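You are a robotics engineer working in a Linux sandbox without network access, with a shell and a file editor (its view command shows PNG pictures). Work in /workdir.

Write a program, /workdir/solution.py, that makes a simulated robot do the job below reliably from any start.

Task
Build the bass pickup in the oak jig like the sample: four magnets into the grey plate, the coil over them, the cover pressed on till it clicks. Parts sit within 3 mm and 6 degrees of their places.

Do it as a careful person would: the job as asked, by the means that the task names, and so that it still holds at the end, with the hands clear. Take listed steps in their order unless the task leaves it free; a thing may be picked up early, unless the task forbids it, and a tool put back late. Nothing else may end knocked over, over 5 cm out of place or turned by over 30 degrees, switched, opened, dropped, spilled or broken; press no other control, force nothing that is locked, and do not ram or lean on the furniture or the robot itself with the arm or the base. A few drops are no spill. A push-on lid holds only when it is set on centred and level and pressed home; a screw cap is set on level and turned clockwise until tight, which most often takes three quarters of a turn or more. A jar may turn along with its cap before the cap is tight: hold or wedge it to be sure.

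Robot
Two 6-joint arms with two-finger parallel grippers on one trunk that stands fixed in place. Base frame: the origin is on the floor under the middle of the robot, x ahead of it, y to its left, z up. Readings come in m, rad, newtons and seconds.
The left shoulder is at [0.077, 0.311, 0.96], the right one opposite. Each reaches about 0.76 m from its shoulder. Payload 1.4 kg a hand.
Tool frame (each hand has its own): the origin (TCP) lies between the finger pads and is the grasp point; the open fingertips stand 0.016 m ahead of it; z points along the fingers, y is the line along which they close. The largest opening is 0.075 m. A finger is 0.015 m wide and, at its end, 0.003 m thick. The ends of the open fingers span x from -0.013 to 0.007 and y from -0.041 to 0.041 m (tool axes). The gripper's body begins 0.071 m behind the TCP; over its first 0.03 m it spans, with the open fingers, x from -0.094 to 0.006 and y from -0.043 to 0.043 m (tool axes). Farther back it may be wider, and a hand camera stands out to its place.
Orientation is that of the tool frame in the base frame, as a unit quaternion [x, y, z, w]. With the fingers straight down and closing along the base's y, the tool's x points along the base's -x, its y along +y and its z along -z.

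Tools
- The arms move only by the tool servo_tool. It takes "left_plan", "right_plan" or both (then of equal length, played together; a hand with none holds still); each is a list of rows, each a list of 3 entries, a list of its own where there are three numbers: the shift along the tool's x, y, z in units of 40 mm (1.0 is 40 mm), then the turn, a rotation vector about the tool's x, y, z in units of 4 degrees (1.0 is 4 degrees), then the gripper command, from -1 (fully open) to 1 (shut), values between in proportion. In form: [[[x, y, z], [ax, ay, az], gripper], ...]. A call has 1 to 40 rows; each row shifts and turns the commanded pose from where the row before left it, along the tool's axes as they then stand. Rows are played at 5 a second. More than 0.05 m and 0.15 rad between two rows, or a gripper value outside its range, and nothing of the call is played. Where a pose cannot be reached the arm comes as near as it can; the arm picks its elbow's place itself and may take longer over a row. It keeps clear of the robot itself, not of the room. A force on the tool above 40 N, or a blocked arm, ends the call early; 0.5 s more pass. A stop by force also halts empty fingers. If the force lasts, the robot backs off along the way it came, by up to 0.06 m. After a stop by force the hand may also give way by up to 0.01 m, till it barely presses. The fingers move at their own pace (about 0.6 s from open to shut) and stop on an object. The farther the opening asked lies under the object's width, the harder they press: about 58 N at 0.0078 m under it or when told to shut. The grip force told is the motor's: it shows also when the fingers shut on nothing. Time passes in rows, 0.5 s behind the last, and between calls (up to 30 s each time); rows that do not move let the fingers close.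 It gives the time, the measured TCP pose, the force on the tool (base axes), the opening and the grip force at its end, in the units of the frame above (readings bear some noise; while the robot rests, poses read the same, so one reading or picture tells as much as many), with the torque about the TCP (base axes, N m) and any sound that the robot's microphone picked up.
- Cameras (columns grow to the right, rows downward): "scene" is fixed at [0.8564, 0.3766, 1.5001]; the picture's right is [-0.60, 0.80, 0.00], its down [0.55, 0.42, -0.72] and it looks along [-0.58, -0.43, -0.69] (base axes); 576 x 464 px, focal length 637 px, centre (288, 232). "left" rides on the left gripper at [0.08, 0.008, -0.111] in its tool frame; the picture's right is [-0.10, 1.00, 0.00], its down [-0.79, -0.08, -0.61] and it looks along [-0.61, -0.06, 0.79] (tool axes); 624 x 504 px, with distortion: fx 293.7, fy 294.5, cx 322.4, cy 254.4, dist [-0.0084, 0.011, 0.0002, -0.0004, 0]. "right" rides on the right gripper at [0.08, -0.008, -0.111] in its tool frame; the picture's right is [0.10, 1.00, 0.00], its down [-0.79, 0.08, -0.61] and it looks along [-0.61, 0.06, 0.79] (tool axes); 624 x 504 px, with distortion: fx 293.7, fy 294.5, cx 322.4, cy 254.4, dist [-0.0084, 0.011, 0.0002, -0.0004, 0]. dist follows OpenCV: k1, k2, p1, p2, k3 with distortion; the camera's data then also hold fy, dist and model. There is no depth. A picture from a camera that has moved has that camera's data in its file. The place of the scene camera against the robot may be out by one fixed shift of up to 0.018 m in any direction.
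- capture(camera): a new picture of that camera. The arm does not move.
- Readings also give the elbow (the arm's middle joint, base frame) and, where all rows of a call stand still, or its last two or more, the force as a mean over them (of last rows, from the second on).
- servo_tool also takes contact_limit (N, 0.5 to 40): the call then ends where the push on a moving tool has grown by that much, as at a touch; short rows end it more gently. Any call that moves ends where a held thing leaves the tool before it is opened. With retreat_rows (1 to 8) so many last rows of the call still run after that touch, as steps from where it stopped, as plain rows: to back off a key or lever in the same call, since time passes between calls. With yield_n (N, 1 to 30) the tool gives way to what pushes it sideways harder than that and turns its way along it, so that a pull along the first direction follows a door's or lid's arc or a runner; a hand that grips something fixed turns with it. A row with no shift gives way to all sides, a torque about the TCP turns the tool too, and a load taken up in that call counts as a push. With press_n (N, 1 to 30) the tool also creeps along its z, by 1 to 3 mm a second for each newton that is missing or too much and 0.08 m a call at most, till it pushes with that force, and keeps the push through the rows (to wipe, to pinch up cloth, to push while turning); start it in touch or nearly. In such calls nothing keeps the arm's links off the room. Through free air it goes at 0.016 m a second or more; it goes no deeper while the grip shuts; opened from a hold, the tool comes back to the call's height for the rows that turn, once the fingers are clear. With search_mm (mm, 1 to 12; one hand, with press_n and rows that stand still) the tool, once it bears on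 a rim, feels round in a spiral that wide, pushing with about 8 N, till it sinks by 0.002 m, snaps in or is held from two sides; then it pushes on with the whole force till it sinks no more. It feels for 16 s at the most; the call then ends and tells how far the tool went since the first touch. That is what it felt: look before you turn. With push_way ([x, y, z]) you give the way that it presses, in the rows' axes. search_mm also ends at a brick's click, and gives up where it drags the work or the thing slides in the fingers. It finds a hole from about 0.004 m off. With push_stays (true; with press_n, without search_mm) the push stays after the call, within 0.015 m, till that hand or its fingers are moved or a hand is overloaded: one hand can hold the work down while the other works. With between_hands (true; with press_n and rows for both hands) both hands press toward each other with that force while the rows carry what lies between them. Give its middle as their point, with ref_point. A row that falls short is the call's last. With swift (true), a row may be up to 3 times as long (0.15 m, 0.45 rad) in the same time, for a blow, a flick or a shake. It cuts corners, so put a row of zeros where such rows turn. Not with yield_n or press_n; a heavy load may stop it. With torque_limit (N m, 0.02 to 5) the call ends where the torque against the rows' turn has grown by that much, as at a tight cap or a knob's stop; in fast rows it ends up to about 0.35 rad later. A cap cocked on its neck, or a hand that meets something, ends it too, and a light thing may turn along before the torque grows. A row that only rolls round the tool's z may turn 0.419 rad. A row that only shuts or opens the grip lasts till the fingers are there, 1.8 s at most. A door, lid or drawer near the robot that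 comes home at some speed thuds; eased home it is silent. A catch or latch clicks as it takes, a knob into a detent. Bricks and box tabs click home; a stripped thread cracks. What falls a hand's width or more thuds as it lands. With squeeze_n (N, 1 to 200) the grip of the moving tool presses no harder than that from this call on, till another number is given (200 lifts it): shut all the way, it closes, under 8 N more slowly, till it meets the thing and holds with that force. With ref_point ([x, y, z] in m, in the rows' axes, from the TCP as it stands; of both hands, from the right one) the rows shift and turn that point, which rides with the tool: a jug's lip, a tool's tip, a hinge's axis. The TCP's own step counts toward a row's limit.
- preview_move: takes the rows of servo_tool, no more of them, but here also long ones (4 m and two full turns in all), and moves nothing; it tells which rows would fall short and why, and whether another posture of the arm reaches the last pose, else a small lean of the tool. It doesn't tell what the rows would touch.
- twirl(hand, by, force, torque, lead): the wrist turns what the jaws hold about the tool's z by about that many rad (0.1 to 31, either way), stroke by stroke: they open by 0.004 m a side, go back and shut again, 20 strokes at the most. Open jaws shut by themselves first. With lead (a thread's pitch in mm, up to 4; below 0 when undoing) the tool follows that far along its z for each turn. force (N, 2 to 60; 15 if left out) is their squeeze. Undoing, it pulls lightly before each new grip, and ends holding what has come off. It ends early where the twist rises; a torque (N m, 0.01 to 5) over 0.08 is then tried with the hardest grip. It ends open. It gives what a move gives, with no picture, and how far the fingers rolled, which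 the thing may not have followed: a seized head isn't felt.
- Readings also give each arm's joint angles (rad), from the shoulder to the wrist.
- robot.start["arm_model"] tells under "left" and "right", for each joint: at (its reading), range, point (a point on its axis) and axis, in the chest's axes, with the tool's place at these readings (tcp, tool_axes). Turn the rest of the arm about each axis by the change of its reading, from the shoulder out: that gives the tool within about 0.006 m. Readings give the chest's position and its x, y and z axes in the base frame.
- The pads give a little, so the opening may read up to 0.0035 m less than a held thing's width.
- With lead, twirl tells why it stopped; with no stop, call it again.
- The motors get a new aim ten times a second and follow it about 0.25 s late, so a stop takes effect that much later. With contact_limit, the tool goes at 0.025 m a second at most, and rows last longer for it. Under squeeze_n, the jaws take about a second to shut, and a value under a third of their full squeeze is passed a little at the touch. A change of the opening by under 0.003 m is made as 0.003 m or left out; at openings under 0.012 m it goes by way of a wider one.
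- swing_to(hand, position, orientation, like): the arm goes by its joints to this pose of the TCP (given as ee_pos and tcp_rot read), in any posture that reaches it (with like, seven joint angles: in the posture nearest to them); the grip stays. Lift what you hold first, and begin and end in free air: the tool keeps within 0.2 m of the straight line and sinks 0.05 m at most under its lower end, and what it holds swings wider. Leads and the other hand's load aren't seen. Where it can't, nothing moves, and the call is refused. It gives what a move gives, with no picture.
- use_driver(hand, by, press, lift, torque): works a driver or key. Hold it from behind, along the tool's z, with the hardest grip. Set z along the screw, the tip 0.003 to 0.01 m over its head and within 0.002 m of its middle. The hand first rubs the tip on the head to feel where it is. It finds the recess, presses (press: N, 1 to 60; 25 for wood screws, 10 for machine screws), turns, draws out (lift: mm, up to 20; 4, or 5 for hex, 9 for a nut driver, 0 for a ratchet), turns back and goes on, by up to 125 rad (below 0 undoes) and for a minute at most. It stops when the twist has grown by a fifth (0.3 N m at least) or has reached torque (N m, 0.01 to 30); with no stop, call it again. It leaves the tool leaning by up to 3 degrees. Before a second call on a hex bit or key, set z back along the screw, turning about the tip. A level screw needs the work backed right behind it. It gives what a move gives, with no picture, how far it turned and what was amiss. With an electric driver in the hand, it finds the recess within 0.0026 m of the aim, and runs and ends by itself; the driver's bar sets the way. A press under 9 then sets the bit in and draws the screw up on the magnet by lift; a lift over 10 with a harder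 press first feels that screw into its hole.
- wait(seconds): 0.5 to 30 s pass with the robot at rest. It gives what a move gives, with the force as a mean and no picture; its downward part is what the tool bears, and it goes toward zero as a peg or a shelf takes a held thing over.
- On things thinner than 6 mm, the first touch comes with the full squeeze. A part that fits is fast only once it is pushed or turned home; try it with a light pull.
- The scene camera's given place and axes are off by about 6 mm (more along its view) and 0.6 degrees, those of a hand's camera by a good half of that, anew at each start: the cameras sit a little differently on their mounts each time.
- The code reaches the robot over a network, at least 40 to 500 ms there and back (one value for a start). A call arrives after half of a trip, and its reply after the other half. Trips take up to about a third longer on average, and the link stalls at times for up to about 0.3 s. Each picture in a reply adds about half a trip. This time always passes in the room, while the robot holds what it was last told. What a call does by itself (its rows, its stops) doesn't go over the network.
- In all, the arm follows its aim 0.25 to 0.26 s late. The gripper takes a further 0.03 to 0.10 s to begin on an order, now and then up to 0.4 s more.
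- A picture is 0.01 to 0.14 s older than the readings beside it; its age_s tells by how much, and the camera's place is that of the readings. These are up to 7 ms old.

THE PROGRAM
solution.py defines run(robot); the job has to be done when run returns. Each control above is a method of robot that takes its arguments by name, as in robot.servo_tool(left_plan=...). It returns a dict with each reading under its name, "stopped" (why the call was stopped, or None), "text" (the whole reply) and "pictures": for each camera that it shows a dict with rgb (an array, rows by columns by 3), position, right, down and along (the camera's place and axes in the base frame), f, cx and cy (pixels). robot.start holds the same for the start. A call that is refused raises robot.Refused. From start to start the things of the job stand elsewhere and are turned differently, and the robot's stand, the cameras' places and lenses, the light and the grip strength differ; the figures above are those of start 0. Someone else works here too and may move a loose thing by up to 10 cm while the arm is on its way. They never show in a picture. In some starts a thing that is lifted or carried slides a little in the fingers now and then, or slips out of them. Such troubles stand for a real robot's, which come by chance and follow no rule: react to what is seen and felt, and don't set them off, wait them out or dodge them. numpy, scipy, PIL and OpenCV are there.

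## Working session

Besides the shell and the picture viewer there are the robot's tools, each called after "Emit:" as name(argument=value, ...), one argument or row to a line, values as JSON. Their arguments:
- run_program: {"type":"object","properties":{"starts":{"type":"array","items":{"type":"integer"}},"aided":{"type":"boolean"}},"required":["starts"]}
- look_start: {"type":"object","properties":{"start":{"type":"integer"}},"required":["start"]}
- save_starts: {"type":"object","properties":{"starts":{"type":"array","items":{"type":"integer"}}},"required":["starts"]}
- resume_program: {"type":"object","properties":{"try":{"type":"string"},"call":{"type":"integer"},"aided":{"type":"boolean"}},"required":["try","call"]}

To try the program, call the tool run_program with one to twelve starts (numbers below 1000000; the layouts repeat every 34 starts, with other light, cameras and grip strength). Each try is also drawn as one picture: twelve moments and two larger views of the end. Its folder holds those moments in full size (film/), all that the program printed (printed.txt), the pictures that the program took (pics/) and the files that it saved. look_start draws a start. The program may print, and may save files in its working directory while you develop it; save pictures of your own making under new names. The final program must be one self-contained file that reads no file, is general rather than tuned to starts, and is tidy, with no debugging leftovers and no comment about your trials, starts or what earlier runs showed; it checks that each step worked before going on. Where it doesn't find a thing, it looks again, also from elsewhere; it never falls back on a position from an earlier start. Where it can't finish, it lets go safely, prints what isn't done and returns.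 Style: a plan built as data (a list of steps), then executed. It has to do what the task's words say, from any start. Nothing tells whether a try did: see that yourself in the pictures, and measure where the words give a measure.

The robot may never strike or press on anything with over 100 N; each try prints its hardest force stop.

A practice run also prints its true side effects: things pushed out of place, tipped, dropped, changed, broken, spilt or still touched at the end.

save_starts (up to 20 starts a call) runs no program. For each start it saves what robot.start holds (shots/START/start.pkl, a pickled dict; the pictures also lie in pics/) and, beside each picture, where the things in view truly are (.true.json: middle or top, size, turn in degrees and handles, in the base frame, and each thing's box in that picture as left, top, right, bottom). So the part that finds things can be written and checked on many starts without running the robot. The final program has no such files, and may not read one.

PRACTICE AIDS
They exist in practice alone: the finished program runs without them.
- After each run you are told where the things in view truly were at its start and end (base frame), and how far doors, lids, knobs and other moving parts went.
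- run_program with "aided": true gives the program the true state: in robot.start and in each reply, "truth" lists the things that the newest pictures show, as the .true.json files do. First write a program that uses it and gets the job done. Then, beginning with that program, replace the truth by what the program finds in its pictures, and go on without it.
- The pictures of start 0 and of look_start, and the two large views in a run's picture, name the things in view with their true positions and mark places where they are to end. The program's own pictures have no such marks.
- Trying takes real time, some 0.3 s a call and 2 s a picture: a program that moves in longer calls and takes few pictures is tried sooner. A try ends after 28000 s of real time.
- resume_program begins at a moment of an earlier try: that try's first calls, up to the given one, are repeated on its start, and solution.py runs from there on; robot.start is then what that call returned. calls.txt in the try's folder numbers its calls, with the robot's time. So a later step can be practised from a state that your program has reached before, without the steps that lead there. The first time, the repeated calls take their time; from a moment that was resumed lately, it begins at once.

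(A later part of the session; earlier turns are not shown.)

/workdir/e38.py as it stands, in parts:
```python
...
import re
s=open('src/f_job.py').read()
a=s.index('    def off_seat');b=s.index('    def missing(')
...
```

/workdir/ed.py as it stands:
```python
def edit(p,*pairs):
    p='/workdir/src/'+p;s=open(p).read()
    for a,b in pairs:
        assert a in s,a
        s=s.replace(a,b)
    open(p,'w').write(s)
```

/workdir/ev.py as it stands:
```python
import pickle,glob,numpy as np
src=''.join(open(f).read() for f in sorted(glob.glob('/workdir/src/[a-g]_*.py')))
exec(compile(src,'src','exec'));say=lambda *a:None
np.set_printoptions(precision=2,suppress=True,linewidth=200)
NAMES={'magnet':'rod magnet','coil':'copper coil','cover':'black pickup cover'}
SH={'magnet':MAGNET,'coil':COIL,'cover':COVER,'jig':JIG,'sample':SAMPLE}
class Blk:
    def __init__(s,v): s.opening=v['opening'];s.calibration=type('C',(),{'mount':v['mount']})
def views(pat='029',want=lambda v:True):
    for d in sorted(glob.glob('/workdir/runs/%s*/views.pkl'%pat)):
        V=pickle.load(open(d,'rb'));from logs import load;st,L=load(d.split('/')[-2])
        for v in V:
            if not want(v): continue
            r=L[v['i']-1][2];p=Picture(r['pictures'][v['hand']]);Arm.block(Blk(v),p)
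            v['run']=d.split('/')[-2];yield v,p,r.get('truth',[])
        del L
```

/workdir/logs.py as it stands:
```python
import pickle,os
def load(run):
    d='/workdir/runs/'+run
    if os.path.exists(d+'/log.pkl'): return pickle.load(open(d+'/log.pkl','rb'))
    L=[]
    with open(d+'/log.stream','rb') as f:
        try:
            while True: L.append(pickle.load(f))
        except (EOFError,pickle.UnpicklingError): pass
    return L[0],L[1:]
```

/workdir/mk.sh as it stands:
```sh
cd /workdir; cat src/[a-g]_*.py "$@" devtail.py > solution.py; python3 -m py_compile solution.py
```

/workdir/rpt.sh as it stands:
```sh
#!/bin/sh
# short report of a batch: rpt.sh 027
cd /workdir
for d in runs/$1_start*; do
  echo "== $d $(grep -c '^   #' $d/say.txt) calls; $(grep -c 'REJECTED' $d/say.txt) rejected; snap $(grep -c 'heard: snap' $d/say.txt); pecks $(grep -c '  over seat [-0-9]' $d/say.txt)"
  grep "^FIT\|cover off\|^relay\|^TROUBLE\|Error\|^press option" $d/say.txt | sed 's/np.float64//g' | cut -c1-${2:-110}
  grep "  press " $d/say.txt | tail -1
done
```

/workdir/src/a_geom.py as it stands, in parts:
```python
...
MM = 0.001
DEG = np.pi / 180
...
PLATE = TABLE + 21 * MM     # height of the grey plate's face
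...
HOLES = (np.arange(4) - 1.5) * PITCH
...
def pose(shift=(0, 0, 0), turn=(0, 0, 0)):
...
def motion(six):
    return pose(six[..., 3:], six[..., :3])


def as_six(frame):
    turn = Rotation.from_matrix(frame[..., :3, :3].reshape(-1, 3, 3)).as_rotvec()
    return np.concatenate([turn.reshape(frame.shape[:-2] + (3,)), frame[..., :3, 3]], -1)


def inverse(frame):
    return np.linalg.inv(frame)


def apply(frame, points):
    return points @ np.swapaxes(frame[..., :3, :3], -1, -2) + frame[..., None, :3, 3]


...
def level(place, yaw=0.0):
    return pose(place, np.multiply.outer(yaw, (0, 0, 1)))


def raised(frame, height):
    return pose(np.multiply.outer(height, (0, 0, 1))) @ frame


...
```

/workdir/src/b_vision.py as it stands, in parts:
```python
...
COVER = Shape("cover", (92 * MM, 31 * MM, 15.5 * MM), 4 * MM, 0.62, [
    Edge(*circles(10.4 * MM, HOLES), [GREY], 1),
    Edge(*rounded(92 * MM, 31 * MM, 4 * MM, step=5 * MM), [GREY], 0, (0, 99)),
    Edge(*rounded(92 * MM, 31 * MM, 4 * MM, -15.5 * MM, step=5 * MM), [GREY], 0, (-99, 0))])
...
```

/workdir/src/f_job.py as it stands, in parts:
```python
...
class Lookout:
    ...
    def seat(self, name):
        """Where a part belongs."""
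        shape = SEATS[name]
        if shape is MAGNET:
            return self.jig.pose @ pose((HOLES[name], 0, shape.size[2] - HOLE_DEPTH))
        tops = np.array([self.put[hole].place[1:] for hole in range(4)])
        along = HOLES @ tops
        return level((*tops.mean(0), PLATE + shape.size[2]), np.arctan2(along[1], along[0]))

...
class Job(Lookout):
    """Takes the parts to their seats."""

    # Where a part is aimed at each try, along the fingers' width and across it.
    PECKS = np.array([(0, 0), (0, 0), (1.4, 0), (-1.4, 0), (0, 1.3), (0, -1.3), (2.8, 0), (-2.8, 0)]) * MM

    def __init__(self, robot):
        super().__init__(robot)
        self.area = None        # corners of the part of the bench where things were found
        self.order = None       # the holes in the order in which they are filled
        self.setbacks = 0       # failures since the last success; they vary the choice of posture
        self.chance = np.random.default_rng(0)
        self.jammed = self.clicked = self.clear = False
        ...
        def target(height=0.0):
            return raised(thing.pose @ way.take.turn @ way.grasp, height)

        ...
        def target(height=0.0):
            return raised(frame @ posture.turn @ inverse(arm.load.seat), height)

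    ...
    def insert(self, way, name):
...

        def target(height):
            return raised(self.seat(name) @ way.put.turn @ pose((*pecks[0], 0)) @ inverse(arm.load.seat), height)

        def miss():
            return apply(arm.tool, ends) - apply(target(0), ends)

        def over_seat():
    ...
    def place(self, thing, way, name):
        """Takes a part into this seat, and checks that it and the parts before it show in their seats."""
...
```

```bash
cd /workdir; cat > e39.py <<'E'
from ed import edit
edit('f_job.py',
('''        tops = np.array([self.put[hole].place[1:] for hole in range(4)])
        along = HOLES @ tops
''','''        holes = apply(self.jig.pose, np.outer(HOLES, (1, 0, 0)))[:, :2]
        offsets = np.array([self.put[hole].place[1:] for hole in range(4)]) - holes
        common = np.median(offsets, 0)      # the plate has play in the jig, a magnet hardly any in the plate
        tops = holes + np.clip(offsets, common - 0.6 * MM, common + 0.6 * MM)
        along = HOLES @ tops
'''),
('''        def target(height):
            return raised(self.seat(name) @ way.put.turn @ pose((*pecks[0], 0)) @ inverse(arm.load.seat), height)
''','''        def target(height):
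            seat = self.seat(name)
            if shape is COVER:      # it has to fit over the coil as well as over the magnets
                seat = seat @ motion(0.4 * as_six(inverse(seat) @ self.put["coil"].pose) * [0, 0, 1, 1, 1, 0])
            return raised(seat @ way.put.turn @ pose((*pecks[0], 0)) @ inverse(arm.load.seat), height)
'''))
E
python3 e39.py; python3 t28.py '03[3-6]' 2>&1 | tail -12; cat t28.py | head -30; grep -h contradiction runs/03[4-6]*/say.txt | awk '{print $2,$3}' | sort | uniq -c
```

```text
03[3-6] 218:1111/011 221:2114/81 222:1111/411 223:111/ 226:1121/11 228:32110000/ 223:1112/41 228:4133/11 229:1111/11 230:1212/28008 231:2111/21 232:1111/21 237:4111/11 230:1121/42 238:2112/26 239:1111/21 240:02112/412 241:1111/01111 242:1114/41 243:01111/131001 244:1172/11 245:4112/1101 246:1211/11 247:11101/11 248:1112/11 249:1111/11 275:1111/181 277:4122/11
import sys,glob,re
for r in sys.argv[1:]:
    out=[]
    for d in sorted(glob.glob('runs/%s*'%r)):
        T=open(d+'/say.txt').read()
        segs=re.split(r'\nFIT ',T)[1:]
        out.append(d[-3:]+':'+''.join(str(len(re.findall(r'over seat [-\d]',s))) for s in segs if s.startswith('magnet'))+'/'+''.join(str(len(re.findall(r'over seat [-\d]',s))) for s in segs if not s.startswith('magnet')))
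    print(r,' '.join(out))
      2 coil True
      2 jig False
      1 magnet False
      2 magnet True
```

```bash
cd /workdir; cat > t38.py <<'E'
from ev import *
import sys
from logs import load
rows=[]
for d in sorted(glob.glob('/workdir/runs/%s*/views.pkl'%sys.argv[1])):
    run=d.split('/')[-2];V=pickle.load(open(d,'rb'));st,L=load(run)
    J=[t for x in L if isinstance(x[2],dict) for t in x[2].get('truth',[]) if t['name']=='grey bobbin plate']
    if not J: continue
    J=J[0];out={}
    for v in V:
        if not v['load'] or v['jig'] is None or v['caller']!='aim_at': continue
        b=inverse(v['jig'])@v['tool']@v['load'][1]
        if np.linalg.norm(b[:2,3])>0.04: continue
        b=b@pose((0,0,-SH[v['load'][0]].size[2]/2))
        jf=level((*J['centre'][:2],PLATE),J['yaw']%180*DEG)
        T=[apply(inverse(jf),np.array([t['centre']]))[0] for t in L[v['i']-1][2].get('truth',[]) if t['name']==NAMES[v['load'][0]]]
        T=[t for t in T if np.linalg.norm(t-b[:3,3])<0.006]
        if not T: continue
        lean=round(np.arcsin(inverse(v['load'][1])[2,0])/DEG/5)*5
        e=b[:3,:3].T@(T[0]-b[:3,3])*1000
        out.setdefault((v['load'][0],v['hand'][0],lean,v['load'][1].tobytes()),[]).append(e)
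    for k,a in out.items(): rows.append((run,*k[:3],*np.mean(a,0)))
    del L
pickle.dump(rows,open('inh.pkl','wb'))
for name in NAMES:
    for lo,hi in((-45,-33),(-33,-18),(-18,3),(3,22),(22,45)):
        a=np.array([r[4:] for r in rows if r[1]==name and lo<r[3]<=hi])
        if len(a): print(name,lo,hi,len(a),'med',np.median(a,0),'sd',a.std(0))
E
python3 t38.py '03[1-6]'
```

```text
magnet -45 -33 39 med [-0.01  0.1   0.14] sd [0.67 0.41 0.67]
magnet -33 -18 26 med [ 0.    0.04 -0.04] sd [0.78 0.29 0.55]
magnet -18 3 7 med [-0.14 -0.21  0.24] sd [0.47 0.3  0.52]
magnet 3 22 58 med [-0.1   0.09  0.44] sd [1.08 0.3  0.6 ]
magnet 22 45 22 med [-0.24  0.21  0.23] sd [1.1  0.54 0.67]
coil -45 -33 10 med [ 0.5  -0.12 -0.12] sd [0.85 0.32 0.44]
coil -33 -18 5 med [ 0.03  0.02 -0.23] sd [0.69 0.2  0.59]
coil -18 3 10 med [-0.61 -0.19 -0.25] sd [0.61 0.49 0.57]
coil 3 22 4 med [-0.51  0.26 -0.27] sd [0.56 0.44 0.57]
coil 22 45 9 med [ 0.79  0.21 -0.43] sd [0.83 0.37 0.82]
cover -45 -33 17 med [ 0.62  0.01 -0.24] sd [0.58 0.37 0.69]
cover -33 -18 7 med [ 0.47 -0.13  0.39] sd [0.42 0.29 0.62]
cover -18 3 11 med [ 0.25 -0.14  0.01] sd [0.53 0.22 0.99]
cover 3 22 5 med [-0.56  0.1   0.13] sd [1.18 0.43 1.12]
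cover 22 45 6 med [-1.04  0.08  0.15] sd [1.29 0.36 0.7 ]
```

```bash
cd /workdir; sed -i 's/PECKS = np.array(\[(0, 0), (0, 0), (1.4, 0), (-1.4, 0), (0, 1.3), (0, -1.3), (2.8, 0), (-2.8, 0)\])/PECKS = np.array([(0, 0), (0, 0), (-1.4, 0), (1.4, 0), (0, 1.3), (0, -1.3), (-2.8, 0), (2.8, 0)])/' src/f_job.py; grep -n 'PECKS =' src/f_job.py; sh mk.sh; cp solution.py old/sol_037.py; python3 -c "import ast;ast.parse(open('solution.py').read())"
```

```text
318:    PECKS = np.array([(0, 0), (0, 0), (-1.4, 0), (1.4, 0), (0, 1.3), (0, -1.3), (-2.8, 0), (2.8, 0)]) * MM
```

Emit:
run_program(
  starts=[300,301,302,303,304,305,306,307],
  aided=true,
)

```text
start 300: the program ran to its end; ended at 702 s after 345 calls; force stops 0; side effects: none; picture: runs/037_start300/film.png
truly, at the start (base frame, m): copper coil middle [0.363, 0.079, 0.806], turned -125.0 degrees; rod magnet middle [0.273, -0.105, 0.81], turned 175.0 degrees; rod magnet middle [0.439, -0.002, 0.81], turned 138.0 degrees; rod magnet middle [0.395, 0.207, 0.81], turned 26.0 degrees; rod magnet middle [0.407, 0.009, 0.81], turned -166.0 degrees; black pickup cover middle [0.296, -0.196, 0.808], turned -93.0 degrees; grey bobbin plate middle [0.435, -0.1, 0.817], turned -90.0 degrees; mounted sample pickup middle [0.43, -0.25, 0.814], turned -90.0 degrees; ink pad lid middle [0.535, -0.165, 0.814], turned to -0.0 degrees (shut 0.0, open 115.0); rubber stamp middle [0.55, -0.06, 0.839], turned -90.0 degrees; black ink pad middle [0.537, -0.165, 0.806], turned -90.0 degrees; maple finish sample middle [0.62, 0.12, 0.806], turned -86.0 degrees; white index card middle [0.58, 0.26, 0.8], turned -90.0 degrees
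truly, at the end (base frame, m): copper coil middle [0.435, -0.099, 0.827], turned -89.0 degrees; rod magnet middle [0.435, -0.09, 0.826], turned 87.0 degrees; rod magnet middle [0.435, -0.128, 0.826], turned -70.0 degrees; rod magnet middle [0.435, -0.071, 0.826], turned 148.0 degrees; rod magnet middle [0.435, -0.109, 0.826], turned -24.0 degrees; black pickup cover middle [0.435, -0.1, 0.829], turned -90.0 degrees; mounted sample pickup middle [0.43, -0.25, 0.814], turned -90.0 degrees
truly, parts that move: ink pad lid turns from 0 (shut) to 115 (open) degrees: -0 at the start, -0 to -0 on the way, -0 at the end; control plate volume knob turns from 0 (shut) to 300 (open) degrees: 0 at the start, 0 to 0 on the way, 0 at the end

start 301: the program ran to its end; ended at 656 s after 338 calls; force stops 0; side effects: none; picture: runs/037_start301/film.png
truly, at the start (base frame, m): copper coil middle [0.425, 0.198, 0.806], turned 144.0 degrees; rod magnet middle [0.428, 0.134, 0.81], turned -70.0 degrees; rod magnet middle [0.31, -0.085, 0.81], turned 15.0 degrees; rod magnet middle [0.427, 0.277, 0.81], turned 38.0 degrees; rod magnet middle [0.425, -0.029, 0.81], turned 20.0 degrees; black pickup cover middle [0.363, -0.04, 0.808], turned 101.0 degrees; mounted sample pickup middle [0.48, -0.1, 0.814], turned -90.0 degrees; grey bobbin plate middle [0.485, 0.05, 0.817], turned -90.0 degrees; ink pad lid middle [0.585, -0.015, 0.814], turned to -0.0 degrees (shut 0.0, open 115.0); black ink pad middle [0.587, -0.015, 0.806], turned -90.0 degrees; rubber stamp middle [0.6, 0.09, 0.839], turned -90.0 degrees
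truly, at the end (base frame, m): copper coil middle [0.486, 0.049, 0.827], turned 90.0 degrees; rod magnet middle [0.485, 0.059, 0.826], turned -153.0 degrees; rod magnet middle [0.486, 0.02, 0.826], turned -76.0 degrees; rod magnet middle [0.485, 0.078, 0.826], turned 28.0 degrees; rod magnet middle [0.486, 0.039, 0.826], turned -19.0 degrees; black pickup cover middle [0.486, 0.049, 0.829], turned 90.0 degrees
truly, parts that move: ink pad lid turns from 0 (shut) to 115 (open) degrees: -0 at the start, -0 to -0 on the way, -0 at the end

start 302: the program ran to its end; ended at 686 s after 403 calls; force stops 0; side effects: none; picture: runs/037_start302/film.png
truly, at the start (base frame, m): copper coil middle [0.445, 0.044, 0.806], turned -94.0 degrees; rod magnet middle [0.631, 0.124, 0.81], turned -1.0 degrees; rod magnet middle [0.426, -0.031, 0.81], turned -107.0 degrees; rod magnet middle [0.523, 0.008, 0.81], turned 58.0 degrees; rod magnet middle [0.514, -0.139, 0.81], turned -37.0 degrees; black pickup cover middle [0.425, -0.12, 0.808], turned -76.0 degrees; mounted sample pickup middle [0.58, -0.2, 0.814], turned -90.0 degrees; grey bobbin plate middle [0.585, -0.05, 0.817], turned -90.0 degrees
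truly, at the end (base frame, m): copper coil middle [0.585, -0.049, 0.827], turned -89.0 degrees; rod magnet middle [0.585, -0.078, 0.826], turned 88.0 degrees; rod magnet middle [0.585, -0.059, 0.826], turned -44.0 degrees; rod magnet middle [0.585, -0.021, 0.826], turned 27.0 degrees; rod magnet middle [0.585, -0.04, 0.826], turned 31.0 degrees; black pickup cover middle [0.585, -0.05, 0.829], turned -89.0 degrees
truly, parts that move: ink pad lid turns from 0 (shut) to 115 (open) degrees: -0 at the start, -0 to -0 on the way, -0 at the end; control plate volume knob turns from 0 (shut) to 300 (open) degrees: 0 at the start, 0 to 0 on the way, 0 at the end; control plate tone knob turns from 0 (shut) to 300 (open) degrees: 0 at the start, 0 to 0 on the way, 0 at the end

start 303: the program ran to its end; ended at 564 s after 348 calls; force stops 0; side effects: none; picture: runs/037_start303/film.png
truly, at the start (base frame, m): copper coil middle [0.325, -0.166, 0.806], turned -150.0 degrees; rod magnet middle [0.449, 0.124, 0.81], turned -170.0 degrees; rod magnet middle [0.335, -0.009, 0.81], turned 10.0 degrees; rod magnet middle [0.303, -0.01, 0.81], turned 100.0 degrees; rod magnet middle [0.303, -0.063, 0.81], turned 73.0 degrees; black pickup cover middle [0.326, 0.033, 0.808], turned 2.0 degrees; mounted sample pickup middle [0.43, -0.2, 0.814], turned -90.0 degrees; grey bobbin plate middle [0.435, -0.05, 0.817], turned -90.0 degrees; ink pad lid middle [0.535, -0.115, 0.814], turned to -0.0 degrees (shut 0.0, open 115.0); black ink pad middle [0.537, -0.115, 0.806], turned -90.0 degrees; white index card middle [0.58, 0.31, 0.8], turned -90.0 degrees; rubber stamp middle [0.55, -0.01, 0.839], turned -90.0 degrees; mahogany offcut middle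 [0.63, -0.24, 0.822], turned -90.0 degrees; maple finish sample middle [0.62, 0.17, 0.806], turned -86.0 degrees
truly, at the end (base frame, m): rod magnet middle [0.435, -0.078, 0.826], turned -131.0 degrees; rod magnet middle [0.435, -0.059, 0.826], turned -21.0 degrees; rod magnet middle [0.435, -0.021, 0.826], turned 102.0 degrees; rod magnet middle [0.435, -0.04, 0.826], turned -110.0 degrees; black pickup cover middle [0.435, -0.05, 0.829], turned 89.0 degrees; mounted sample pickup middle [0.43, -0.2, 0.814], turned -90.0 degrees
truly, parts that move: ink pad lid turns from 0 (shut) to 115 (open) degrees: -0 at the start, -0 to -0 on the way, -0 at the end; control plate volume knob turns from 0 (shut) to 300 (open) degrees: 0 at the start, 0 to 0 on the way, 0 at the end

start 304: the program ran to its end; ended at 545 s after 258 calls; force stops 0; side effects: none; picture: runs/037_start304/film.png
truly, at the start (base frame, m): copper coil middle [0.359, -0.191, 0.806], turned 49.0 degrees; rod magnet middle [0.404, -0.083, 0.81], turned -107.0 degrees; rod magnet middle [0.374, -0.074, 0.81], turned -12.0 degrees; rod magnet middle [0.383, -0.274, 0.81], turned -109.0 degrees; rod magnet middle [0.524, -0.048, 0.81], turned -8.0 degrees; black pickup cover middle [0.433, 0.028, 0.808], turned -8.0 degrees; mounted sample pickup middle [0.48, -0.3, 0.814], turned -90.0 degrees; grey bobbin plate middle [0.485, -0.15, 0.817], turned -90.0 degrees; ink pad lid middle [0.585, -0.215, 0.814], turned to -0.0 degrees (shut 0.0, open 115.0); black ink pad middle [0.587, -0.215, 0.806], turned -90.0 degrees; rubber stamp middle [0.6, -0.11, 0.839], turned -90.0 degrees; white index card middle [0.63, 0.21, 0.8], turned -90.0 degrees; mahogany offcut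 middle [0.68, -0.34, 0.822], turned -90.0 degrees
truly, at the end (base frame, m): copper coil middle [0.439, -0.148, 0.806], turned -96.0 degrees; rod magnet middle [0.485, -0.14, 0.826], turned -129.0 degrees; rod magnet middle [0.485, -0.121, 0.826], turned 145.0 degrees; rod magnet middle [0.485, -0.159, 0.826], turned 99.0 degrees; rod magnet middle [0.485, -0.178, 0.826], turned -3.0 degrees; black pickup cover middle [0.433, 0.028, 0.808], turned -8.0 degrees; mounted sample pickup middle [0.48, -0.3, 0.814], turned -90.0 degrees; grey bobbin plate middle [0.485, -0.15, 0.817], turned -90.0 degrees
truly, parts that move: ink pad lid turns from 0 (shut) to 115 (open) degrees: -0 at the start, -0 to -0 on the way, -0 at the end
the coil is not in the fingers
neither arm can bring the coil to the jig
neither arm can bring the coil to the jig
neither arm can bring the coil to the jig
neither arm can bring the coil to the jig
Not done: lay the coil over the magnets; set the cover on; centre the cover; press the cover till it clicks

start 305: the program ran to its end; ended at 747 s after 424 calls; force stops 0; side effects: none; picture: runs/037_start305/film.png
truly, at the start (base frame, m): copper coil middle [0.383, -0.062, 0.806], turned 89.0 degrees; rod magnet middle [0.348, -0.021, 0.81], turned 121.0 degrees; rod magnet middle [0.313, 0.021, 0.81], turned 15.0 degrees; rod magnet middle [0.39, 0.127, 0.81], turned 45.0 degrees; rod magnet middle [0.361, 0.028, 0.81], turned 86.0 degrees; black pickup cover middle [0.458, 0.058, 0.808], turned 47.0 degrees; grey bobbin plate middle [0.485, -0.1, 0.817], turned -90.0 degrees; mounted sample pickup middle [0.48, -0.25, 0.814], turned -90.0 degrees; white index card middle [0.63, 0.26, 0.8], turned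 -90.0 degrees; ink pad lid middle [0.585, -0.165, 0.814], turned to -0.0 degrees (shut 0.0, open 115.0); black ink pad middle [0.587, -0.165, 0.806], turned -90.0 degrees; rubber stamp middle [0.6, -0.06, 0.839], turned -90.0 degrees
truly, at the end (base frame, m): rod magnet middle [0.485, -0.11, 0.826], turned -32.0 degrees; rod magnet middle [0.485, -0.071, 0.826], turned 89.0 degrees; rod magnet middle [0.485, -0.09, 0.826], turned 60.0 degrees; black pickup cover middle [0.485, -0.1, 0.829], turned 90.0 degrees; mounted sample pickup middle [0.48, -0.25, 0.814], turned -90.0 degrees
truly, parts that move: ink pad lid turns from 0 (shut) to 115 (open) degrees: -0 at the start, -0 to -0 on the way, -0 at the end; control plate volume knob turns from 0 (shut) to 300 (open) degrees: 0 at the start, 0 to 0 on the way, 0 at the end
the cover does not click

start 306: the program ran to its end; ended at 614 s after 351 calls; force stops 0; side effects: none; picture: runs/037_start306/film.png
truly, at the start (base frame, m): copper coil middle [0.442, -0.042, 0.806], turned 60.0 degrees; rod magnet middle [0.544, 0.148, 0.81], turned -148.0 degrees; rod magnet middle [0.378, -0.026, 0.81], turned 38.0 degrees; rod magnet middle [0.403, 0.044, 0.81], turned -91.0 degrees; rod magnet middle [0.557, 0.098, 0.81], turned -76.0 degrees; black pickup cover middle [0.447, 0.182, 0.808], turned -73.0 degrees; mounted sample pickup middle [0.53, -0.15, 0.814], turned -90.0 degrees; grey bobbin plate middle [0.535, 0.0, 0.817], turned -90.0 degrees; ink pad lid middle [0.635, -0.065, 0.814], turned to -0.0 degrees (shut 0.0, open 115.0); black ink pad middle [0.637, -0.065, 0.806], turned -90.0 degrees
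truly, at the end (base frame, m): copper coil middle [0.535, 0.002, 0.827], turned 91.0 degrees; rod magnet middle [0.536, -0.028, 0.826], turned 135.0 degrees; rod magnet middle [0.536, -0.009, 0.826], turned 121.0 degrees; rod magnet middle [0.535, 0.01, 0.826], turned -23.0 degrees; rod magnet middle [0.536, 0.028, 0.826], turned -78.0 degrees; black pickup cover middle [0.535, 0.0, 0.829], turned -89.0 degrees
truly, parts that move: ink pad lid turns from 0 (shut) to 115 (open) degrees: -0 at the start, -0 to -0 on the way, -0 at the end

start 307: the program ran to its end; ended at 583 s after 337 calls; force stops 0; side effects: none; picture: runs/037_start307/film.png
truly, at the start (base frame, m): copper coil middle [0.396, -0.198, 0.806], turned -103.0 degrees; rod magnet middle [0.474, 0.018, 0.81], turned -48.0 degrees; rod magnet middle [0.433, 0.078, 0.81], turned -58.0 degrees; rod magnet middle [0.306, -0.097, 0.81], turned -66.0 degrees; rod magnet middle [0.428, -0.118, 0.81], turned 161.0 degrees; black pickup cover middle [0.373, -0.086, 0.808], turned 102.0 degrees; grey bobbin plate middle [0.485, -0.15, 0.817], turned -90.0 degrees; mounted sample pickup middle [0.48, -0.3, 0.814], turned -90.0 degrees; ink pad lid middle [0.585, -0.215, 0.814], turned to -0.0 degrees (shut 0.0, open 115.0); black ink pad middle [0.587, -0.215, 0.806], turned -90.0 degrees; rubber stamp middle [0.6, -0.11, 0.839], turned -90.0 degrees; white index card middle [0.63, 0.21, 0.8], turned -90.0 degrees
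truly, at the end (base frame, m): copper coil middle [0.486, -0.149, 0.827], turned -90.0 degrees; rod magnet middle [0.485, -0.14, 0.826], turned -99.0 degrees; rod magnet middle [0.486, -0.121, 0.826], turned -11.0 degrees; rod magnet middle [0.486, -0.178, 0.826], turned -53.0 degrees; rod magnet middle [0.485, -0.159, 0.826], turned 126.0 degrees; black pickup cover middle [0.485, -0.15, 0.829], turned 90.0 degrees; mounted sample pickup middle [0.48, -0.3, 0.814], turned -90.0 degrees
truly, parts that move: ink pad lid turns from 0 (shut) to 115 (open) degrees: -0 at the start, -0 to -0 on the way, -0 at the end; control plate volume knob turns from 0 (shut) to 300 (open) degrees: 0 at the start, 0 to 0 on the way, 0 at the end
a coil is no longer where it was
```

View /workdir/runs/037_start304/film.png

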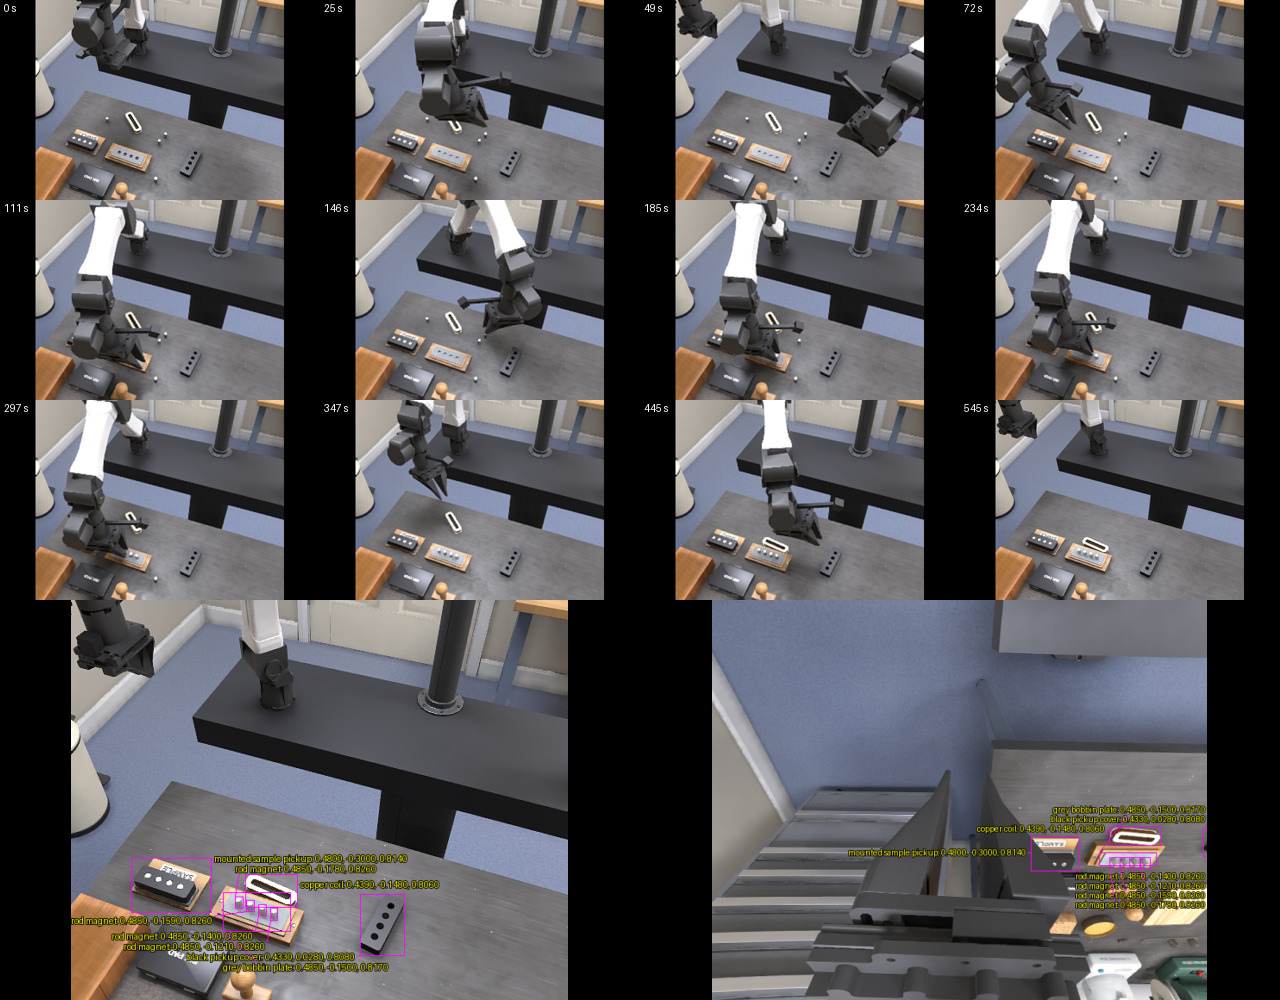

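```bash
cd /workdir; awk '/FIT coil/{c++} c==1' runs/037_start304/say.txt | grep -E '#|TRUE|TROUBLE|FIT|direct|relay' | cut -c1-170 | head -28; ./rpt.sh 037 60 | grep -E '==|TROUBLE|cover off|  press '
```

```text
FIT coil coil right cost -0.12 -0.07 -0.07 lean 10 yaws 47 -92 tilt 0 0 0.039 0.039
   #193 t=347.4 servo r 10  [0.3378, -0.2271, 0.9154] F [3.5, 0.4, 0.7] op 0.0199 0.0 
   #194 capture right
   #195 t=354.4 servo r 30  [0.3593, -0.1833, 0.8452] F [-4.3, -2.5, 0.1] op 0.039 0.0 
   #196 capture right
   #197 t=355.8 servo r 2  [0.3618, -0.187, 0.8516] F [0.0, 0.5, -3.3] op 0.039 0.1 
   #198 t=357.8 servo r 7  [0.3605, -0.1832, 0.8306] F [0.0, 0.4, 2.6] op 0.039 0.0 
   #199 capture right
   #200 t=359.1 servo r 2  [0.3621, -0.1885, 0.839] F [2.9, 1.6, -1.9] op 0.039 0.2 
   #201 t=361.1 servo r 7  [0.3601, -0.1837, 0.8175] F [0.2, -0.4, 2.5] op 0.039 0.1 
   #202 capture right
   #203 t=362.3 swing r 0  [0.3602, -0.1845, 0.818] F [0.9, 0.2, -0.6] op 0.039 0.0 
   #204 t=364.3 servo r 5  [0.3601, -0.1842, 0.8178] F [0.4, -0.5, 0.3] op 0.0236 54.9 
   #205 t=366.3 servo r 7  [0.3605, -0.184, 0.8511] F [0.4, -0.6, -3.6] op 0.0236 54.9 
   #206 t=371.8 servo r 26  [0.4555, -0.1426, 0.8879] F [0.4, -0.1, 0.2] op 0.0 42.5 stopped in row 21 (right hand): the held thing left the tool; the comm stopped in row
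   #207 t=372.7 swing r 0  [0.4554, -0.1423, 0.8879] F [-0.4, 0.3, -0.1] op 0.0 42.3 
TROUBLE the coil is not in the fingers
   #208 t=373.5 swing r 0  [0.4555, -0.1423, 0.8879] F [-1.4, 0.6, -0.3] op 0.0 42.7 
   #209 t=375.1 servo r 4  [0.4554, -0.1421, 0.8879] F [0.6, 0.5, -0.2] op 0.0199 0.1 
   #210 t=377.2 servo r 7  [0.4544, -0.1417, 0.9158] F [0.1, -0.4, -2.8] op 0.0199 0.0 
   #211 t=380.1 servo r 10  [0.473, -0.1912, 0.9078] F [5.8, 0.3, 1.3] op 0.0199 0.0 
   #212 capture right
     TRUE coil [439, -148, 806] y-96 t0
   #213 t=383.4 servo r 10  [0.4828, -0.1393, 0.9194] F [-5.8, -2.9, -1.1] op 0.0199 0.1 
   #214 capture right
   #215 t=391.6 servo r 34  [0.4926, -0.1631, 0.9119] F [-5.7, -0.5, -1.6] op 0.0199 0.1 
   #216 capture right
   #217 t=399.7 servo r 34  [0.43, -0.0079, 0.9151] F [-0.1, -0.7, -0.8] op 0.0199 0.0 
== runs/037_start300 345 calls; 0 rejected; snap 1; pecks 9
  cover off 1.0016443811433056
  press 25 [-0.74, -0.45, 24.48] [ 1.78  0.14 -5.95]
== runs/037_start301 338 calls; 0 rejected; snap 1; pecks 8
  cover off 0.9055090055505776
  press 23 [1.73, -0.67, 23.27] [ 0.48  2.95 -5.52]
== runs/037_start302 403 calls; 0 rejected; snap 1; pecks 8
  cover off 0.5057468924068551
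  press 23 [0.13, 0.36, 23.16] [-0.9   1.64 -9.48]
== runs/037_start303 348 calls; 0 rejected; snap 1; pecks 8
  cover off 0.4124022293859019
  press 23 [-2.42, -1.5, 21.47] [ 1.23 -0.67 -4.68]
== runs/037_start304 258 calls; 0 rejected; snap 0; pecks 4
TROUBLE the coil is not in the fingers
TROUBLE neither arm can bring the coil to the jig
TROUBLE neither arm can bring the coil to the jig
TROUBLE neither arm can bring the coil to the jig
TROUBLE neither arm can bring the coil to the jig
== runs/037_start305 424 calls; 0 rejected; snap 1; pecks 9
  cover off 0.9270379248951462
TROUBLE the cover does not click
  cover off 0.3547798837438801
  cover off 0.3547798837438801
  press 23 [-3.21, -1.64, 21.98] [ 0.7   0.74 -4.99]
== runs/037_start306 351 calls; 0 rejected; snap 1; pecks 7
  cover off 0.6506905131515989
  press 23 [-3.79, -1.47, 22.39] [ 1.25  3.85 -7.62]
== runs/037_start307 337 calls; 0 rejected; snap 1; pecks 7
TROUBLE a coil is no longer where it was
  cover off 0.9249267350639845
  press 23 [2.02, 0.84, 22.01] [-1.93  0.4  -5.6 ]
```

```bash
cd /workdir; grep -l 'left the tool' runs/*/say.txt; for f in $(grep -l 'left the tool' runs/0[2-3]*/say.txt); do echo $f; grep -E '^   #|TRUE' $f | grep -B4 -A9 'left the tool' | grep -v capture | cut -c1-150 | head -12; done 2>/dev/null | head -60; python3 - <<'E'
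from logs import load
st,L=load('037_start304')
print(L[205][2]['text'][:600])
E
```

```text
runs/032_start222/say.txt
runs/037_start304/say.txt
runs/032_start222/say.txt
   #255 t=445.9 servo l 7  [0.4709, 0.179, 0.8244] F [-0.7, 1.5, 2.3] op 0.0388 0.0 
   #257 t=446.9 swing l 0  [0.4712, 0.1791, 0.8251] F [2.0, -0.1, -0.2] op 0.0388 0.0 
   #258 t=448.6 servo l 5  [0.471, 0.1788, 0.8249] F [1.4, 0.0, 0.5] op 0.0235 59.0 
   #259 t=450.9 servo l 7  [0.47, 0.1802, 0.8568] F [0.1, -0.1, 0.0] op 0.0 45.1 stopped in row 7 (left hand): the held thing left the tool; the comma
   #260 t=451.6 swing l 0  [0.4701, 0.1803, 0.8567] F [1.8, -1.0, 1.9] op 0.0 45.2 
   #261 t=452.4 swing l 0  [0.47, 0.1802, 0.8568] F [-0.3, -0.2, -0.1] op 0.0 44.7 
   #262 t=454.0 servo l 4  [0.47, 0.18, 0.8567] F [-2.9, 1.2, 0.0] op 0.0201 0.1 
   #263 t=456.0 servo l 7  [0.47, 0.18, 0.8847] F [-0.1, -0.1, -2.4] op 0.0201 0.1 
   #264 t=460.5 servo l 18  [0.2198, 0.4686, 1.0021] F [2.7, 1.8, 0.4] op 0.0201 0.2 
   #265 t=461.3 swing l 0  [0.2198, 0.469, 1.0018] F [2.2, 0.0, 1.5] op 0.0201 0.0 
   #266 t=466.7 servo r 24  [0.5758, -0.1603, 0.8867] F [1.3, -0.8, 2.0] op 0.0201 0.1 
     TRUE coil [471, 185, 806] y-83 t0
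runs/037_start304/say.txt
   #203 t=362.3 swing r 0  [0.3602, -0.1845, 0.818] F [0.9, 0.2, -0.6] op 0.039 0.0 
   #204 t=364.3 servo r 5  [0.3601, -0.1842, 0.8178] F [0.4, -0.5, 0.3] op 0.0236 54.9 
   #205 t=366.3 servo r 7  [0.3605, -0.184, 0.8511] F [0.4, -0.6, -3.6] op 0.0236 54.9 
   #206 t=371.8 servo r 26  [0.4555, -0.1426, 0.8879] F [0.4, -0.1, 0.2] op 0.0 42.5 stopped in row 21 (right hand): the held thing left the tool; the
   #207 t=372.7 swing r 0  [0.4554, -0.1423, 0.8879] F [-0.4, 0.3, -0.1] op 0.0 42.3 
   #208 t=373.5 swing r 0  [0.4555, -0.1423, 0.8879] F [-1.4, 0.6, -0.3] op 0.0 42.7 
   #209 t=375.1 servo r 4  [0.4554, -0.1421, 0.8879] F [0.6, 0.5, -0.2] op 0.0199 0.1 
   #210 t=377.2 servo r 7  [0.4544, -0.1417, 0.9158] F [0.1, -0.4, -2.8] op 0.0199 0.0 
   #211 t=380.1 servo r 10  [0.473, -0.1912, 0.9078] F [5.8, 0.3, 1.3] op 0.0199 0.0 
     TRUE coil [439, -148, 806] y-96 t0
   #213 t=383.4 servo r 10  [0.4828, -0.1393, 0.9194] F [-5.8, -2.9, -1.1] op 0.0199 0.1 
time: 371.8
left_ee_pos: [0.2163, 0.4676, 1.0007]
left_tcp_rot: [0.0, 1.0, -0.002, 0.001]
left_force: [-0.6, 0.2, 0.0]
left_ft_torque: [0.0, 0.01, 0.03]
left_opening: 0.0201
left_gripper_force: 0.1
left_joint angles: [-0.7, -0.04, 0.0, 1.782, 1.4, 1.567, -0.698]
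left_elbow: [0.0669, 0.3059, 1.2241]
right_ee_pos: [0.4555, -0.1426, 0.8879]
right_tcp_rot: [0.551, 0.831, 0.078, -0.028]
right_force: [0.4, -0.1, 0.2]
right_ft_torque: [0.02, 0.0, -0.04]
right_opening: 0.0
right_gripper_force: 42.5
right_joint angles: [0.22, 0.585, 0.0, 1.468, 1.016, 1.422, 1.396]
right_elbow: [0.222, -0.264, 1.1801]
```

```bash
cd /workdir; awk '/FIT cover/{c++} c>=1' runs/037_start305/say.txt | grep -E 'TRUE cov|TROUBLE|FIT|over seat|  press|cover off|fitted cover|option' | cut -c1-150 | head -40
```

```text
FIT cover cover right cost 0.15 -0.06 -0.11 lean -20 yaws 49 92 tilt 0 0 0.045 0.045
     TRUE cover [484, -100, 852] y90 t1
     TRUE cover [486, -101, 848] y90 t0
     TRUE cover [485, -101, 846] y90 t0
     TRUE cover [486, -99, 847] y90 t0
     TRUE cover [484, -100, 849] y90 t0
     TRUE cover [484, -99, 845] y90 t0
  over seat 1.6107074727824688 [ 0.24 -0.3   1.61] [0. 0.] 0.5
     TRUE cover [485, -99, 831] y90 t2 magnet [485, -91, 827] y57 t8
  fitted cover True [ 0.77  0.64 17.  ] -0.1
  cover off 0.9270379248951462
press option right 0.79 285.0 -16.0 0.1 0.037 [-0.    0.76  0.41 -0.05 -0.    0.01] 0.6215996130954956
press option left 1.48 195.0 -32.0 0.2 0.015000000000000003 [-0.    0.91  0.47  0.41  0.19 -0.04] 0.2255576776958129
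  press 10 [-3.42, -2.26, 8.28] [ 0.49 -1.5  -1.52]
  press 16 [-1.56, -1.09, 15.4] [ 1.47 -1.06 -2.49]
  press 20 [-2.13, -1.01, 19.42] [ 1.44 -0.8  -3.43]
  press 23 [-4.18, -1.69, 22.41] [-0.66 -1.59 -4.15]
  press 25 [1.51, 0.79, 26.01] [ 1.25  1.35 -6.5 ]
  press 33 [-2.31, -0.94, 30.76] [  0.23   2.28 -11.87]
TROUBLE the cover does not click
FIT cover cover right cost 0.05 -0.09 -0.10 lean -15 yaws 92 92 tilt 0 0 0.045 0.045
     TRUE cover [486, -101, 848] y90 t2
     TRUE cover [485, -101, 847] y90 t2
     TRUE cover [485, -101, 848] y90 t2
  over seat 1.511810284164139 [0.16 0.06 1.51] [0. 0.] 0.2
     TRUE cover [485, -100, 830] y90 t0
  fitted cover True [-0.46  0.47 17.  ] 0.1
  cover off 0.3547798837438801
  cover off 0.3547798837438801
press option right 0.79 285.0 -16.0 0.1 0.037 [-0.01  0.76  0.41 -0.05 -0.    0.01] 0.6294196873405792
press option left 1.49 195.0 -32.0 0.2 0.015000000000000003 [-0.    0.92  0.47  0.42  0.19 -0.04] 0.21714817324416422
  press 10 [-2.06, -1.26, 8.96] [ 1.95  0.57 -1.1 ]
  press 16 [-2.11, -1.04, 15.22] [ 0.54  0.71 -2.99]
  press 20 [0.26, 0.22, 19.55] [ 2.24  1.09 -3.62]
  press 23 [-3.21, -1.64, 21.98] [ 0.7   0.74 -4.99]
```

```bash
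cd /workdir; python3 - <<'E'
from logs import load
import cv2,numpy as np
st,L=load('037_start304')
t=[]
for i in (212,214,216):
    r=L[i-1][2];p=r['pictures']['right']['rgb'];t.append(cv2.resize(p[20:260,160:480],None,fx=1.4,fy=1.4,interpolation=cv2.INTER_CUBIC))
cv2.imwrite('view/a.png',np.hstack(t)[...,::-1])
E
grep -n '\.place\|\.top\b' src/*.py | grep -v DEV | cut -c1-170
```

```text
src/c_world.py:53:        self.place = np.array([yaw_of(frame), frame[0, 3], frame[1, 3]])
src/c_world.py:54:        self.top = frame[2, 3]
src/c_world.py:58:        return level((*self.place[1:], self.top), self.place[0])
src/c_world.py:95:                  + [(thing, thing.place, thing.place.copy(), [0.01 if thing.shape.round else 1, 1, 1]) for thing in things]
src/c_world.py:108:                places = np.array([(*thing.place, thing.top) for thing in seen])
src/c_world.py:135:        before, place, doubt = self.cost, thing.place.copy(), view.doubt
src/c_world.py:155:        view.stray[:], thing.place[:], view.doubt, self.cost = 0, place, doubt, before
src/e_bench.py:114:    things = [thing for thing in things if thing.top > frame[2, 3] - shape.size[2] + HOLE_DEPTH + 1 * MM]
src/f_job.py:33:        offsets = np.array([self.put[hole].place[1:] for hole in range(4)]) - holes
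src/f_job.py:110:        seen, floor = inverse(view.camera), thing.top + thing.shape.points[:, 2].min()
src/f_job.py:114:            if other.top > thing.top + 0.5 * MM and shell[:, 2].min() > 0.02:
src/f_job.py:120:        picture, in_jig = view.picture, thing.top > PLATE + 10 * MM
src/f_job.py:124:        if distance > 0.45 or view.camera[2, 3] - thing.top < 0.2 * distance or frame[2, 3] < 0.5 * distance:
src/f_job.py:223:            region = level((self.jig.place[1] - 0.06, self.jig.place[2] + 0.03, TABLE + shape.size[2]))
src/f_job.py:252:            ratings = [rating + 0.5 * sum(more for more, other in hints if np.linalg.norm(other.place[1:] - thing.place[1:]) < 9 * MM)
src/f_job.py:330:        places = np.array([thing.place[1:] for thing in self.things])
src/f_job.py:357:        spots = np.array(list(itertools.product(np.arange(near, self.jig.place[1], 0.015), np.arange(right, left, 0.015), [TABLE])))
src/f_job.py:391:            near = min(np.linalg.norm(other.place[1:] - spot.place[1:]) for spot in (thing, self.jig)) < 0.17
src/f_job.py:495:        self.place(thing, way, name)
src/f_job.py:525:        self.place(cover, self.transfer(cover, cover.pose, self.seat("cover")), "cover")
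```

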